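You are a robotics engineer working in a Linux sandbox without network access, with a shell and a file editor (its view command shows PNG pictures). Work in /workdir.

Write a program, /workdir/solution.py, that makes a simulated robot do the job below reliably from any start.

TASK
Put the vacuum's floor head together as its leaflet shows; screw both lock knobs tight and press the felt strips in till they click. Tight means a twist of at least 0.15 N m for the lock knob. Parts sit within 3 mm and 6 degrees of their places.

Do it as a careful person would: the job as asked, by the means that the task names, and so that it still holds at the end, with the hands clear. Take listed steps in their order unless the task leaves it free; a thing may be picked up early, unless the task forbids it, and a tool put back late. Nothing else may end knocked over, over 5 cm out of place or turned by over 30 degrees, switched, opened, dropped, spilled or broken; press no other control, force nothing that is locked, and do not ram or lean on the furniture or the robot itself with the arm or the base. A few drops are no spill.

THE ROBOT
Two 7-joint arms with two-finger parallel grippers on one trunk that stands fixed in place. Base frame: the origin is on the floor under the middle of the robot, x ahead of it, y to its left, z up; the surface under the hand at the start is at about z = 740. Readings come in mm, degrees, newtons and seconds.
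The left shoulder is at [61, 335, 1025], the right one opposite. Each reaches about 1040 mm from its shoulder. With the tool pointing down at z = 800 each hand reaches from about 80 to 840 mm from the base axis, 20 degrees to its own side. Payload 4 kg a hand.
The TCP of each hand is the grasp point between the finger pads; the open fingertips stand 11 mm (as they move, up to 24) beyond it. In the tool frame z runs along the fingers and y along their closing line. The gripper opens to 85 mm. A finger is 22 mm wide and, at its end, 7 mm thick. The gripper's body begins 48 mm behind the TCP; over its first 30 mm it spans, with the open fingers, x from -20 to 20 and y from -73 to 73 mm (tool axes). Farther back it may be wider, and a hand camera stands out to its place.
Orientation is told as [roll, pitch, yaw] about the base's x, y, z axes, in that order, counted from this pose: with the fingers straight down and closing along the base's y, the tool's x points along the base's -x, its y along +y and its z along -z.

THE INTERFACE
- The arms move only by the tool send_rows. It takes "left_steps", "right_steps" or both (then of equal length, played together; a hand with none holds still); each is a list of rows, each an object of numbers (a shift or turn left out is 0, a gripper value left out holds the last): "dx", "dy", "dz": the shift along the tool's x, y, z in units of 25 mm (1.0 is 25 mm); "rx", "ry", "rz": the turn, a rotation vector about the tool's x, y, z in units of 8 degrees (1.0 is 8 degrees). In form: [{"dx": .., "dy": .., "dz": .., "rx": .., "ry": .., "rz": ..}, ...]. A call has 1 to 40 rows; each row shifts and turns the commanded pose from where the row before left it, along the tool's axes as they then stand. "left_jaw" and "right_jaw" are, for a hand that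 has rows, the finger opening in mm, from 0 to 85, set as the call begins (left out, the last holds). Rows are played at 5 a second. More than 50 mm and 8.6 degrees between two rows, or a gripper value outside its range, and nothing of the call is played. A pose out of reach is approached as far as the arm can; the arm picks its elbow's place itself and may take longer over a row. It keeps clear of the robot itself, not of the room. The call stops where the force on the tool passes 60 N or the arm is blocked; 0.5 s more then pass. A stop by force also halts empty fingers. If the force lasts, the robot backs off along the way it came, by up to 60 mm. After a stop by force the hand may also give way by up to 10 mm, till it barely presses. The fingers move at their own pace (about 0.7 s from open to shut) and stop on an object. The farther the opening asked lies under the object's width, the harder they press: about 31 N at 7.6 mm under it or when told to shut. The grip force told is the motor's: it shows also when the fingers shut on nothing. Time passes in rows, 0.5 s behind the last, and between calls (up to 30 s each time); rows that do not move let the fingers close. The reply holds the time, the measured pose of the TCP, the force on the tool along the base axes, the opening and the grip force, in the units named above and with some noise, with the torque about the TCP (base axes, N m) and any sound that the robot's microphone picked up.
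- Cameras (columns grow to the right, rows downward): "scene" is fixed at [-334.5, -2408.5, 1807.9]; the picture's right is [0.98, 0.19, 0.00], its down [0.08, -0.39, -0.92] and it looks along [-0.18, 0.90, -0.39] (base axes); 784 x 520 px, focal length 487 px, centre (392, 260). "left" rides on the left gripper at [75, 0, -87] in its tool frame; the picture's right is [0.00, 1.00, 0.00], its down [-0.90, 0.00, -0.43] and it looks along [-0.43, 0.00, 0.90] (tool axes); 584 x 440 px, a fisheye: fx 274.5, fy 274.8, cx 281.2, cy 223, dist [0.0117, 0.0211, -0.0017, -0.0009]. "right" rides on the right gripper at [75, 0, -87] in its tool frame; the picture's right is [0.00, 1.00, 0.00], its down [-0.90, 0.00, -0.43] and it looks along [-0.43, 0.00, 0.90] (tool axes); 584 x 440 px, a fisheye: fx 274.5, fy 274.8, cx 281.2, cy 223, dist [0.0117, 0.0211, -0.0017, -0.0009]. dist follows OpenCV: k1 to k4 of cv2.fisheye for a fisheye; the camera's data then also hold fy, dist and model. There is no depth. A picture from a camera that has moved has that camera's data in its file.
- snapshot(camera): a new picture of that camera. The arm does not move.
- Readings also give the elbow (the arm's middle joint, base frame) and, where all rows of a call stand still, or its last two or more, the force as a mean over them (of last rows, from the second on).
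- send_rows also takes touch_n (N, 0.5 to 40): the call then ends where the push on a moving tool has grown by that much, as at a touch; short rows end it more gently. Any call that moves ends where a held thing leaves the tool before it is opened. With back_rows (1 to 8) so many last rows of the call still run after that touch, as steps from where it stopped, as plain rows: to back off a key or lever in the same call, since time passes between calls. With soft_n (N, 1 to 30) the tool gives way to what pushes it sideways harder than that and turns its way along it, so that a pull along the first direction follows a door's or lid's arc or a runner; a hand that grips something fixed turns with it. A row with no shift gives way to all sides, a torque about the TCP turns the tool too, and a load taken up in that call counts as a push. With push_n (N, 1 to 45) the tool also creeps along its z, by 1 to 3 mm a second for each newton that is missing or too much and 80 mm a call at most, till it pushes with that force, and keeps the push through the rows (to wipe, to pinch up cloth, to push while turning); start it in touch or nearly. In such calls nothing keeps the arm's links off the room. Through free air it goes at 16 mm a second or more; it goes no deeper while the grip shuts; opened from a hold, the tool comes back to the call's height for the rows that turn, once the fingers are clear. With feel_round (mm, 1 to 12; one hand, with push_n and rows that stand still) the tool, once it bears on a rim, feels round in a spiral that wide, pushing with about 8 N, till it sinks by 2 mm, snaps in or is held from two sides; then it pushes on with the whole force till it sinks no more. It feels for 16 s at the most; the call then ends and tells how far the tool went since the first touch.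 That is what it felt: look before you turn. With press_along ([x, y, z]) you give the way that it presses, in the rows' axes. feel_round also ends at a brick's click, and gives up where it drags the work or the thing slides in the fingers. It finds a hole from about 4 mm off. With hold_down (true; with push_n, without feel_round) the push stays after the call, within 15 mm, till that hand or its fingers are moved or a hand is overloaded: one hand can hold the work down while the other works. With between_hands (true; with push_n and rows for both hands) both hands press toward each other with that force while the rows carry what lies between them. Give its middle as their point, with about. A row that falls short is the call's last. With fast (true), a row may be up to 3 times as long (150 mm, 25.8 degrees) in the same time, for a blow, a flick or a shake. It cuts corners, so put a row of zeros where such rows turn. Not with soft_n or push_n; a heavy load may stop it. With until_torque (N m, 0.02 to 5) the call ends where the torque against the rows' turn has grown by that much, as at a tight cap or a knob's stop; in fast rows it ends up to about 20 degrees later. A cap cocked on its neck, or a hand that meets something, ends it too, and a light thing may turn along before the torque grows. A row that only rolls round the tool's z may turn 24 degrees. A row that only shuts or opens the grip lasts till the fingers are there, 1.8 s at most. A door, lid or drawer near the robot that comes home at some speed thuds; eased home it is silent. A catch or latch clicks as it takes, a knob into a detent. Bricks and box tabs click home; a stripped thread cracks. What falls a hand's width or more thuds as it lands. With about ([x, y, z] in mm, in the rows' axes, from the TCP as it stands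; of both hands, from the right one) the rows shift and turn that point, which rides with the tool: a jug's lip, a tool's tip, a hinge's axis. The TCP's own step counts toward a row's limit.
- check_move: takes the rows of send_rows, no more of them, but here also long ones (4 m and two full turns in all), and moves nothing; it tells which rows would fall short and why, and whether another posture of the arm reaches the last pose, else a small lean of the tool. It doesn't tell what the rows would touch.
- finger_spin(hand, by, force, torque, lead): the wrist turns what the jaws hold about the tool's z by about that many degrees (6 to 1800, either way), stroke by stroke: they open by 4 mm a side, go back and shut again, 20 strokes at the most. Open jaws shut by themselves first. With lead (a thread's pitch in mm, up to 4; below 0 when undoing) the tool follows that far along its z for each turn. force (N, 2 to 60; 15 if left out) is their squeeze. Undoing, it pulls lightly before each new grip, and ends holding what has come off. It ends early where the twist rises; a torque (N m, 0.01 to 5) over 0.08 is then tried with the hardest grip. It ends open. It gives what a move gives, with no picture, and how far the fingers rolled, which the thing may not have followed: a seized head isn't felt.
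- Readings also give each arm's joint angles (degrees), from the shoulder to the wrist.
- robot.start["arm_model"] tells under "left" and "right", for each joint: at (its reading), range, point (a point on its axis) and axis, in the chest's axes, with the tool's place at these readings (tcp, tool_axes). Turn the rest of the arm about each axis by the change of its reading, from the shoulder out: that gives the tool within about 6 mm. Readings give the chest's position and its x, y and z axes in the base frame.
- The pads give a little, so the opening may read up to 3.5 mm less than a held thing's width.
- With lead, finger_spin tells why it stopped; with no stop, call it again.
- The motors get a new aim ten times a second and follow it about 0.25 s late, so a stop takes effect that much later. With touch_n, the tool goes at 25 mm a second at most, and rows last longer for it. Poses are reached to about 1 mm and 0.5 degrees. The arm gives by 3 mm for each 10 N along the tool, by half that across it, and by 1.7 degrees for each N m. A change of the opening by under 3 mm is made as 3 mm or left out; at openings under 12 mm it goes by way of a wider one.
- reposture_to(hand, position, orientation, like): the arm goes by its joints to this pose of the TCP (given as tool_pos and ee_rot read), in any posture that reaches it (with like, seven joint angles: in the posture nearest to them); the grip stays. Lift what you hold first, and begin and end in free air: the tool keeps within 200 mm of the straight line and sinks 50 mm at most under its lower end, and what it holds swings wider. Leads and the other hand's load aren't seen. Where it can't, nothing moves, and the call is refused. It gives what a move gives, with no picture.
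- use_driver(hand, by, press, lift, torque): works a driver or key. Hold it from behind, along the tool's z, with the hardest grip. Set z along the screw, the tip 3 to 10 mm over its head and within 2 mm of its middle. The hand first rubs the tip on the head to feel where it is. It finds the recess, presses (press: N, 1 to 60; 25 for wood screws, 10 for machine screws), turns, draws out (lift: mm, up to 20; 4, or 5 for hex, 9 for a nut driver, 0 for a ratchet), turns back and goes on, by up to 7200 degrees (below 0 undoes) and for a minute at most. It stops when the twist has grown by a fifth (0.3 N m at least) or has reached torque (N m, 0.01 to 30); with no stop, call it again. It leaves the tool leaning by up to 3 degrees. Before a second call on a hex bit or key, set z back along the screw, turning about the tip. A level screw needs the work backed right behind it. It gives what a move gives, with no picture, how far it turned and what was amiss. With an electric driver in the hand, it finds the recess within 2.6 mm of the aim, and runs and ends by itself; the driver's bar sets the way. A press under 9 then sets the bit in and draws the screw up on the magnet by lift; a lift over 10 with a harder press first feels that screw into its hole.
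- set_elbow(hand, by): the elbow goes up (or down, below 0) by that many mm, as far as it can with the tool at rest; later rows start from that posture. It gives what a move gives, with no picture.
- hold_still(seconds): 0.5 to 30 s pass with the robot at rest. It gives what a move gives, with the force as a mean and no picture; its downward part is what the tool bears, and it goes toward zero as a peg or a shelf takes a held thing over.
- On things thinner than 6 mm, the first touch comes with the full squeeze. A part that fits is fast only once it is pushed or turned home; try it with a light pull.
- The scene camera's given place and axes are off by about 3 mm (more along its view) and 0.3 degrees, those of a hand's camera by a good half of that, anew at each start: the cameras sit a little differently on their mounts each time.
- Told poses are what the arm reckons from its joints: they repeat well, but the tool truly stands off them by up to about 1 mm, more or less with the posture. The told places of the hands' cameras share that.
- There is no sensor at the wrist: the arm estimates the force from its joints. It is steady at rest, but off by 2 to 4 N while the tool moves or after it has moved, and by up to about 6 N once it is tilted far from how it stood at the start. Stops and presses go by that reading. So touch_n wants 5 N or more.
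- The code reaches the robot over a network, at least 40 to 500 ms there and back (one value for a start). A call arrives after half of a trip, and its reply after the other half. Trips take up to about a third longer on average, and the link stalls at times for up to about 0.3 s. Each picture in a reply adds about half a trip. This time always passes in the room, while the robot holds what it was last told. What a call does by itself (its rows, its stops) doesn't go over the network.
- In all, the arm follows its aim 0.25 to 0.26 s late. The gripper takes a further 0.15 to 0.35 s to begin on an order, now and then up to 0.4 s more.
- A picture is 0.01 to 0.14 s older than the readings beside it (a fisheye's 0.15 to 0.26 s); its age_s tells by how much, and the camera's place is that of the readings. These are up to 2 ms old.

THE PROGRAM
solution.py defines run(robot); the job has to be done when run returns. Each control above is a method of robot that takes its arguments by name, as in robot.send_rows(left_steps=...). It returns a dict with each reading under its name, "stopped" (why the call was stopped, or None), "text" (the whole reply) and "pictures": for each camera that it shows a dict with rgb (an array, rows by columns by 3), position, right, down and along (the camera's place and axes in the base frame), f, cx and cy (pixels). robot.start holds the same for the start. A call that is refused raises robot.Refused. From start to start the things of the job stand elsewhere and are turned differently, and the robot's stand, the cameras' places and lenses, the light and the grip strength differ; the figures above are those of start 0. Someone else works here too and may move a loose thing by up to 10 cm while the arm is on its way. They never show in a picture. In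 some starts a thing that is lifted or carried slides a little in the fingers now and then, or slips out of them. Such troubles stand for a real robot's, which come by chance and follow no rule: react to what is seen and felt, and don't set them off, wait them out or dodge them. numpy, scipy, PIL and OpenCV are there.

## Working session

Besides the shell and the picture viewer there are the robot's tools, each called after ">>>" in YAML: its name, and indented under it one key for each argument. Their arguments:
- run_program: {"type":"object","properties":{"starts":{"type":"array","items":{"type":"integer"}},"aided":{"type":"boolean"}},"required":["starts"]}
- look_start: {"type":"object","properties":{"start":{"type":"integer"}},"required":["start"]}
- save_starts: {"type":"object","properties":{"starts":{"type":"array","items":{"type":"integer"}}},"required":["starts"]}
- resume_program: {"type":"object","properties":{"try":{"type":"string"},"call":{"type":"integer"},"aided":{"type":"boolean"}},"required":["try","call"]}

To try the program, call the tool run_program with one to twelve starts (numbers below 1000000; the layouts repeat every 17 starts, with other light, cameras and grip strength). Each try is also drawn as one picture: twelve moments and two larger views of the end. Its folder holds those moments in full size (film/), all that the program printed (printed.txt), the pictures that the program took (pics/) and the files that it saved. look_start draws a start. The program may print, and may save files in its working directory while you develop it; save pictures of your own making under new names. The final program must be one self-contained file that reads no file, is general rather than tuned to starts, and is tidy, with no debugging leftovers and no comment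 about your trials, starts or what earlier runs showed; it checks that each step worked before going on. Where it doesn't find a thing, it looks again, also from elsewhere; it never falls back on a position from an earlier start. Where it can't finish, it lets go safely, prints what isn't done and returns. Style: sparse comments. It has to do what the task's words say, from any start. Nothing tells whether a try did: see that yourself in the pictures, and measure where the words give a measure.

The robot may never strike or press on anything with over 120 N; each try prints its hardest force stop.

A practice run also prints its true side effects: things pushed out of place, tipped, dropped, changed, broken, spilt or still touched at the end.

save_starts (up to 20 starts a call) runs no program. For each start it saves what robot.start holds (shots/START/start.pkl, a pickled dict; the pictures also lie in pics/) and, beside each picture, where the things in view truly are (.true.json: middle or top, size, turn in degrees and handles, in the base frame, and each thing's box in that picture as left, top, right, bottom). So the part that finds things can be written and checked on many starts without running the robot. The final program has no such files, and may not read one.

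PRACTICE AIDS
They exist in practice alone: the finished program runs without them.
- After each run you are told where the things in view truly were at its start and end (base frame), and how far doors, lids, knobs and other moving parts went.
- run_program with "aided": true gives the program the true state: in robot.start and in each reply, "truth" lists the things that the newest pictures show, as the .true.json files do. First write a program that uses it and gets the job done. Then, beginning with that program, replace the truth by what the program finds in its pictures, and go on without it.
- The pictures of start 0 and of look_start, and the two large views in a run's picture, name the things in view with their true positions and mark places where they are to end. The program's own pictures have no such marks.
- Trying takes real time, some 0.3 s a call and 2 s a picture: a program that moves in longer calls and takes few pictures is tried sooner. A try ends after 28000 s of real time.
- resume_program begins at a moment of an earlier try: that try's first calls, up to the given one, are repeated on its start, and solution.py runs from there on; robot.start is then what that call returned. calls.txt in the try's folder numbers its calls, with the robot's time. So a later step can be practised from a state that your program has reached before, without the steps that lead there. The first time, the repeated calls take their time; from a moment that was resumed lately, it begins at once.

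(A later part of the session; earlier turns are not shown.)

```bash
cd /workdir/dev; ls; wc -l src/*.py
```

```text
both.sh
build.py
cam.py
crop.py
ds.py
e1.py
e2.py
e3.py
e4.py
e5.py
e6.py
e7.py
e_log.py
eng0.py
fit_parts.py
fit_plate.py
fit_shell.py
hand.pkl
lg.sh
lib0.py
log.txt
mkresume.py
mont.py
mounts.pkl
ortho.py
rs.py
samples.pkl
shellfit.pkl
sol.py
sol_v1.py
src
src_v1
t1.py
t_bias.py
t_big.py
t_cal.py
t_cal2.py
t_close.py
t_down.py
t_edge.py
t_felt.py
t_gmm.py
t_hand.py
t_hand0.py
t_hand2.py
t_hand3.py
t_knob.py
t_lab.py
t_lab2.py
t_mot.py
t_odds.py
t_plan.py
t_sc.py
t_seat.py
t_shell.py
t_spots.py
t_state.py
t_survey.py
  115 src/10_geometry.py
  277 src/20_shapes.py
   44 src/25_colours.py
  234 src/30_view.py
  226 src/40_find.py
  226 src/50_arm.py
  137 src/60_grips.py
  706 src/70_job.py
 1965 total
```

```bash
cd /workdir/dev; cat src/10_geometry.py src/20_shapes.py
```

```text
"""Puts the vacuum's floor head together in the order of its leaflet.

The hand cameras are calibrated on the shell. Each part is then found by its colours and edges, gripped,
measured in the hand together with its seat, let down by touch and checked. Units: mm, degrees, N.
"""
import itertools
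import re
from collections import namedtuple
from contextlib import suppress
from functools import cached_property, lru_cache

import cv2
import numpy as np
from scipy.spatial import cKDTree
from scipy.spatial.transform import Rotation

X, Y, Z = np.eye(3)
norm = np.linalg.norm


class Trouble(Exception):
    """A step did not work out."""


class OutOfReach(Trouble):
    """An arm cannot take up a pose."""


class Failure(Exception):
    """The job cannot go on."""


# Poses, as 4 x 4 matrices

def frame(axes=np.eye(3), origin=(0, 0, 0)):
    pose = np.eye(4)
    pose[:3, :3], pose[:3, 3] = axes, origin
    return pose


def shift(x=0, y=0, z=0):
    return frame(origin=(x, y, z))


def twist(v):
    return frame(Rotation.from_rotvec(v[3:], degrees=True).as_matrix(), v[:3])


def untwist(pose):
    return np.r_[pose[:3, 3], Rotation.from_matrix(pose[:3, :3]).as_rotvec(degrees=True)]


def turn(axis, degrees):
    return twist(np.r_[0, 0, 0, np.asarray(axis) * degrees])


def inv(pose):
    return frame(pose[:3, :3].T, -pose[:3, :3].T @ pose[:3, 3])


def apply(pose, points):
    origin = pose[:3, 3] if pose.ndim == 2 else pose[:, None, :3, 3]
    return np.asarray(points) @ pose[..., :3, :3].swapaxes(-1, -2) + origin


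def turned(pose, rotation):
    """The pose turned about its own origin by a rotation given in base axes."""
    return frame(rotation[:3, :3] @ pose[:3, :3], pose[:3, 3])


def unit(v):
    return v / (norm(v, axis=-1, keepdims=True) + 1e-12)


def angle(a, b):
    return np.degrees(np.arccos(np.clip(unit(a) @ unit(b), -1, 1)))


def swing(a, b):
    """The shortest turn from direction a to direction b."""
    return turn(unit(np.cross(a, b)), angle(a, b))


def wrap(degrees):
    return (degrees + 180) % 360 - 180


def heading(v):
    return np.degrees(np.arctan2(v[1], v[0]))


def yaw_of(pose):
    return heading(pose[:3, 0])


def level(pose):
    return frame(turn(Z, yaw_of(pose))[:3, :3], pose[:3, 3])


def in_chunks(function, items, size):
    return np.concatenate([function(items[k:k + size]) for k in range(0, len(items), size)], axis=-1)


DOWN = turn(Y, 180)


def tool_pose(position, yaw, lean=(0, 0, 0)):
    return twist(np.r_[position, lean]) @ turn(Z, yaw) @ DOWN


def yaw_and_lean(tool):
    lean = swing(-Z, tool[:3, 2])
    return yaw_of(inv(lean) @ tool @ DOWN), untwist(lean)[3:]


# Shapes, made of boxes and rods

def spread_directions(n):
    z, t = 1 - (2 * np.arange(n) + 1) / n, np.arange(n) * np.pi * (3 - 5 ** 0.5)
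    return np.c_[np.sqrt(1 - z * z) * np.cos(t), np.sqrt(1 - z * z) * np.sin(t), z]


DIRECTIONS = spread_directions(120)
Solid = namedtuple('Solid', 'lo hi axis colour sharp')


def box(xs, ys, zs, colour=None, sharp=True):
    ends = np.sort(np.array([xs, ys, zs], float))
    return Solid(ends[:, 0], ends[:, 1], -1, colour, sharp)


def rod(axis, middle, radius, ends, colour=None, sharp=True):
    spans = [(c - radius, c + radius) for c in middle]
    spans.insert(axis, ends)
    return box(*spans, colour, sharp)._replace(axis=axis)


def span(middle, half):
    return middle - half, middle + half


def fence(x, y, a, b, wall, zs, colour, sharp=True):
    return [solid for s in (-1, 1) for solid in (
        box(span(x, a + wall), (y + s * b, y + s * (b + wall)), zs, colour, sharp),
        box((x + s * a, x + s * (a + wall)), span(y, b), zs, colour, sharp))]


def forks(x, y, apart, size, slot, zs, colour):
    """Two slotted posts that carry an axle; zs are their foot, the slot's floor and their top."""
    solids = []
    for ys in (span(y - apart, size[1]), span(y + apart, size[1])):
        solids.append(box(span(x, size[0]), ys, zs[:2], colour))
        solids += [box((x + s * slot, x + s * size[0]), ys, zs[1:], colour) for s in (-1, 1)]
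    return solids


class Shape:
    def __init__(self, solids, step=2.0):
        self.solids, self.step = solids, step
        lo, hi = np.array([s.lo for s in solids]), np.array([s.hi for s in solids])
        self.middles, self.halves = (lo + hi) / 2, (hi - lo) / 2
        axes = np.array([s.axis for s in solids])
        self.rods = axes >= 0
        self.across = (np.arange(3) != axes[:, None]) & self.rods[:, None]
        self.lo, self.hi = lo.min(0), hi.max(0)
        self.middle, self.radius = (self.lo + self.hi) / 2, norm(self.hi - self.lo) / 2
        self.large = self.radius > 100
        self.corners = (self.middles[:, None] + self.halves[:, None] * list(itertools.product((-1, 1), repeat=3))).reshape(-1, 3)
        self.edge_points, self.edge_ways = self._creases()
        self.skin, self.normals, self.areas, self.colours = self._skin()
        self.surface = np.vstack([self.skin, self.edge_points])

    def distance(self, points):
        if len(points) > 1000:
            return in_chunks(self.distance, points, 1000)
        offset = np.abs(points[:, None] - self.middles)
        q = offset - self.halves
        if self.rods.any():
            radial = norm(offset * self.across, axis=2) - (self.halves * self.across).max(1)
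            q = np.where(self.across, radial[..., None], q)
        outer = np.maximum(q, 0) ** 2 * np.where(self.across, 0.5, 1)
        return (np.sqrt(outer.sum(2)) + np.minimum(q.max(2), 0)).min(1)

    def hides(self, eye, points):
        """Which of the points lie behind the shape, seen from the eye."""
        if len(points) > 1000:
            return in_chunks(lambda some: self.hides(eye, some), points, 1000)
        halves = np.maximum(self.halves - 0.05, 0.01)
        o = (eye - self.middles) / halves
        d = (points - eye)[:, None] / halves
        d = np.where(np.abs(d) < 1e-9, 1e-9, d)
        near, far = ((-np.sign(d) - o) / d).max(2), ((np.sign(d) - o) / d).min(2)
        r = self.rods
        if r.any():
            dr, origin = d[:, r] * self.across[r], o[r] * self.across[r]
            a, b = (dr * dr).sum(2), (dr * origin).sum(2)
            square = b * b - a * ((origin * origin).sum(1) - 1)
            root = np.sqrt(np.maximum(square, 0))
            near[:, r] = np.maximum(near[:, r], (-b - root) / a)
            far[:, r] = np.where(square > 0, np.minimum(far[:, r], (root - b) / a), -1)
        return ((near < far) & (far > 0) & (near < 0.999)).any(1)

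    def edges(self, eye):
        """Points and directions of the creases and outlines that the eye sees."""
        points, ways = [self.edge_points], [self.edge_ways]
        for solid, middle, half in zip(self.solids, self.middles, self.halves):
            if solid.axis < 0 or not solid.sharp:
                continue
            along, radius = np.eye(3)[solid.axis], half[solid.axis - 1]
            sight = (eye - middle) * (1 - along)
            cos = radius / max(norm(sight), 1e-6)
            if cos < 0.9:
                line = middle + self._ticks(half[solid.axis])[:, None] * along
                for s in (-1, 1):
                    out = cos * unit(sight) + s * np.sqrt(1 - cos * cos) * np.cross(along, unit(sight))
                    points.append(line + radius * out)
                    ways.append(np.tile(along, (len(line), 1)))
        points, ways = np.vstack(points), np.vstack(ways)
        seen = ~self.hides(eye, points)
        return points[seen], ways[seen]

    def _pick(self, total):
        return np.random.default_rng(0).permutation(total)[:900 if self.large else 260]

    def _seen(self, points):
        return np.array([~self.hides(self.middle + 2000 * way, points) for way in DIRECTIONS])

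    @cached_property
    def skin_sample(self):
        """Some skin points with normal, area and colour, and from which of the DIRECTIONS each one is seen."""
        pick = self._pick(len(self.skin))
        points, normals = self.skin[pick], self.normals[pick]
        seen = self._seen(points + 0.5 * normals) | (DIRECTIONS @ normals.T < 0.15)
        return points, normals, self.areas[pick] * len(self.skin) / len(pick), self.colours[pick], seen

    @cached_property
    def edge_sample(self):
        pick = self._pick(len(self.edge_points))
        length = self.step * len(self.edge_points) / len(pick)
        return self.edge_points[pick], self.edge_ways[pick], length * self._seen(self.edge_points[pick])

    def _ticks(self, half, step=None):
        n = max(1, round(2 * half / (step or self.step)))
        return ((np.arange(n) + 0.5) / n * 2 - 1) * half

    def _ring(self, axis, radius, step):
        t = np.linspace(0, 2 * np.pi, max(8, int(2 * np.pi * radius / step)), endpoint=False)[:, None]
        return np.cos(t) * np.eye(3)[axis - 2] + np.sin(t) * np.eye(3)[axis - 1]

    def _creases(self):
        points, ways, sides = [np.empty((0, 3))], [np.empty((0, 3))], [np.empty((0, 3))]
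        for solid, middle, half in zip(self.solids, self.middles, self.halves):
            if solid.sharp and solid.axis < 0:
                for k, p, q in itertools.product(range(3), (-1, 1), (-1, 1)):
                    a, b, c = np.eye(3)[[k, k - 2, k - 1]]
                    points.append(middle + (p * b + q * c) * half + self._ticks(half[k])[:, None] * a)
                    ways.append(np.tile(a, (len(points[-1]), 1)))
                    sides.append(np.tile(b, (len(points[-1]), 1)))
            elif solid.sharp:
                a, radius = np.eye(3)[solid.axis], half[solid.axis - 1]
                ring = self._ring(solid.axis, radius, self.step)
                for end in (-1, 1):
                    points.append(middle + end * a * half + radius * ring)
                    ways.append(np.cross(a, ring))
                    sides.append(ring)
        points, ways, sides = np.vstack(points), np.vstack(ways), np.vstack(sides)
        filled = sum(self.distance(points + 0.15 * (p * sides + q * np.cross(ways, sides))) < 0
                     for p in (-1, 1) for q in (-1, 1))
        return points[filled % 2 == 1], ways[filled % 2 == 1]

    def _skin(self):
        step = 1.5 * self.step
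        points, normals, areas, colours = [], [], [], []

        def add(p, n, area, colour):
            points.append(p)
            normals.append(np.broadcast_to(n, p.shape))
            areas.extend([area] * len(p))
            colours.extend([colour or ''] * len(p))

        for solid, middle, half in zip(self.solids, self.middles, self.halves):
            for k in range(3) if solid.axis < 0 else [solid.axis]:
                a, b, c = np.eye(3)[[k, k - 2, k - 1]]
                u, v = np.meshgrid(self._ticks(half[k - 2], step), self._ticks(half[k - 1], step))
                face = u.reshape(-1, 1) * b + v.reshape(-1, 1) * c
                area = 4 * half[k - 2] * half[k - 1] / len(face)
                if solid.axis >= 0:
                    radius = half[k - 1]
                    face = face[norm(face, axis=1) < radius]
                    ring, ticks = self._ring(k, radius, step), self._ticks(half[k], step)
                    for t in ticks:
                        add(middle + t * a + radius * ring, ring,
                            4 * np.pi * radius * half[k] / len(ring) / len(ticks), solid.colour)
                for end in (-1, 1):
                    add(middle + end * a * half + face, end * a, area, solid.colour)
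        points, normals = np.vstack(points), np.vstack(normals)
        outer = self.distance(points + 0.2 * normals) > 0
        return points[outer], normals[outer], np.array(areas)[outer], np.array(colours)[outer]


Body = namedtuple('Body', 'shape pose')


def tip_depth(gap):
    """How far the fingertips stand beyond the TCP; they swing forward as they shut."""
    return np.sqrt(57.15 ** 2 - (min(gap, 85) / 2 - 5.35) ** 2) - 32.4


@lru_cache(maxsize=None)
def gripper(gap):
    h, tip = gap / 2, tip_depth(gap)
    solids = [box((-20, 20), (-40, 40), (-78, -50)), box((-40, 40), (-45, 45), (-200, -78)),
              box((40, 100), (-25, 25), (-135, -85))]
    for s in (-1, 1):
        solids += [box((-11, 11), (s * h, s * (h + 7.2)), (tip - 38, tip)),
                   box((-7.5, 7.5), (s * (h + 7.2), s * (h + 12.8)), (tip - 38, tip - 5.5)),
                   box((-16, 16), (s * (h + 1), s * (h + 20)), (tip - 44, tip - 38)),
                   box((-18, 18), (s * h, s * (h + 32)), (tip - 56, tip - 44)),
                   box((-19.5, 19.5), (s * min(h, 20), s * max(h + 32, h / 2 + 50)), (tip - 75, tip - 56)),
                   box((-19.5, 19.5), (s * 10, s * 73), (-95, tip - 75))]
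    return Shape([solid._replace(sharp=False) for solid in solids], step=12)


def shell_shape():
    """Origin under the middle of the box, x toward the neck, z up."""
    c = 'purple'
    solids = fence(0, 0, 61.1, 122.2, 2.85, (0.8, 39.7), c) + [box((-61.1, 61.1), (-122.2, 122.2), (0.8, 4), c)]
    solids += fence(33, 0, 24.5, 19.5, 3, (4, 9), c, False) + fence(25, -62, 13.4, 20.4, 2.5, (4, 21.5), c, False)
    solids += [box((11.6, 38.4), (-82.4, -41.6), (4, 16.5), c, False),
               box((63.95, 117.5), (-21.8, 21.8), (0.8, 39.2), c), box((63.95, 117.5), (-51.8, 51.8), (0.8, 4), c),
               rod(0, (0, 21), 16, (117.5, 146), 'grey', False)]
    solids += forks(6.6, -94, 5.24, (5.85, 1.8), 2.9, (4, 24.3, 29.7), c)
    for s in (-1, 1):
        solids += fence(-18, s * 110, 11.45, 6.45, 2.3, (4, 15.6), c)
        solids += forks(-50, s * 70, 12.6, (5.8, 2.05), 2.65, (4, 34.6, 39.6), c)
        solids += forks(90, s * 38, 9.85, (6.7, 2.15), 3.5, (4, 31.7, 35.4), c)
        solids += [rod(2, (48, s * 100), 7.1, (4, 40), c), rod(2, (48, s * 100), 3.05, (40, 52.8), 'grey')]
    return Shape(solids, step=4)


def plate_shape():
    c, zs = 'grey', (0, 3)
    solids = [box(xs, ys, zs, c) for xs, ys in (
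        ((-1.1, 64), (-125.2, 125.2)), ((-39.25, -35), (-125.2, 125.2)), ((-64, -61.1), (-125.2, 125.2)),
        ((-61.1, -39.25), (-58.65, 58.65)), ((64, 118), (-29.75, 29.75)))]
    solids.append(box((13.2, 20.6), (-13.7, 13.7), (3, 12), c))
    for s in (-1, 1):
        solids += [box(xs, (s * ys[0], s * ys[1]), zs, c) for xs, ys in (
            ((-35, -1.1), (86.7, 125.2)), ((-61.1, -39.25), (81.5, 125.2)), ((64, 118), (46.5, 52.1)),
            ((114.9, 118), (29.75, 46.5)), ((64, 65.3), (29.75, 46.5)))]
        solids += fence(17, s * 58, 6.3, 30.3, 2, (3, 5), c, False) + [rod(2, (48, s * 100), 3, (3, 3.2), 'black')]
    return Shape(solids, step=4)


SHELL, PLATE = shell_shape(), plate_shape()
CLOSED_SHELL = Shape(SHELL.solids + [s._replace(lo=s.lo + 40 * Z, hi=s.hi + 40 * Z) for s in PLATE.solids], step=4)
THROAT = Shape([box((-23.9, 23.9), (s * 16.2, s * 18.9), (0, 34.8), 'teal') for s in (-1, 1)] + [
    box((-23.9, 23.9), (-16.2, 16.2), (0, 3), 'teal'), box((0, 23.9), (-16.2, 16.2), (32.3, 34.8), 'teal'),
    box((21, 22), (-16.2, 16.2), (3, 32.3), 'teal', False)])
MOTOR = Shape([box((-12.4, 12.4), (-19.6, 16.7), (0.7, 19.3), 'steel'),
               box((-12.6, 12.6), (16.7, 19.6), (0.4, 19.6), 'black'),
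               rod(1, (0, 10), 1.2, (-29.2, -19.6), 'steel', False), rod(1, (0, 10), 5.2, (-35.2, -29.2), 'brass')])
BLOCK = Shape([box((-11, 11), (-6, 6), (0, 19.6), 'white')] + [
    box((s * 3.5, s * 11), (-6, 6), (19.6, 34.9), 'white') for s in (-1, 1)], step=1.5)
IDLER = Shape([rod(1, (0, 0), 11.4, (-2.85, 2.85), 'orange'), rod(1, (0, 0), 2, (-7.3, 7.3), 'steel', False)], step=1.2)
ROLLER = Shape([rod(1, (0, 0), 9.7, (-9.85, 9.85), 'yellow'), rod(1, (0, 0), 2, (-14.8, 14.8), 'steel', False)],
               step=1.5)
WHEEL = Shape([rod(1, (0, 0), 23.7, (-6.6, 6.6), 'black'), rod(1, (0, 0), 15.2, (-6.85, 6.85), 'grey'),
               rod(1, (0, 0), 2.9, (-12.2, 12.2), 'steel', False)])
BRUSH = Shape([rod(1, (0, 0), 13.7, (-70, 82), 'brush', False), rod(1, (0, 0), 13.7, (-84.3, -70), 'brush'),
               rod(1, (0, 0), 13.7, (82, 96.3), 'brush'), rod(1, (0, 0), 2.9, (-117, 117), 'steel'),
               rod(1, (0, 0), 11, (-97.3, -91), 'white'), rod(1, (0, 0), 5.75, (-91, 103.3), 'white')], step=2.5)
BRISTLES = Shape([rod(1, (0, 0), 17.5, (-84.3, 96.3))] + BRUSH.solids[3:], step=2.5)
KNOB = Shape([rod(2, (0, 0), 12.55, (0.2, 11.6), 'blue'), rod(2, (0, 0), 3, (0, 11.8), 'black')], step=1.5)
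FELT = Shape([box((-5.75, 5.75), (-29.7, 29.7), (6.3, 9.3), 'red'), box((-5.8, 5.8), (-29.8, 29.8), (0, 6.3), 'dark')])


def board_shape():
    """The board with its mat and cradles, in the frame of the shell as it first lies."""
    c = 'wood'
    solids = [box((-160, 175), (-410, 410), (-11, -2), c), box((-71, 126), (-131, 131), (-2, 0), 'mat')]
    solids += forks(118, -278, 108, (8, 4), 3.5, (-2, 19, 25), c) + forks(-117, -330, 5.4, (6, 2), 2.6, (-2, 16, 21), c)
    for y in (-195, -260):
        solids += forks(-117, y, 12.6, (6, 2), 2.6, (-2, 16, 21), c) + forks(-37, y, 10, (7, 2.2), 3.5, (-2, 22, 28), c)
    return Shape(solids, step=8)


BOARD = board_shape()
TABLE = Shape([box((-200, 500), (-600, 600), (-40, -11), 'green', False)], step=200)
LEAFLET = Shape([box((185 + 20 * k, 420), (-280, 280), (-11, 4 + 15 * k), sharp=False) for k in range(10)], step=100)
```

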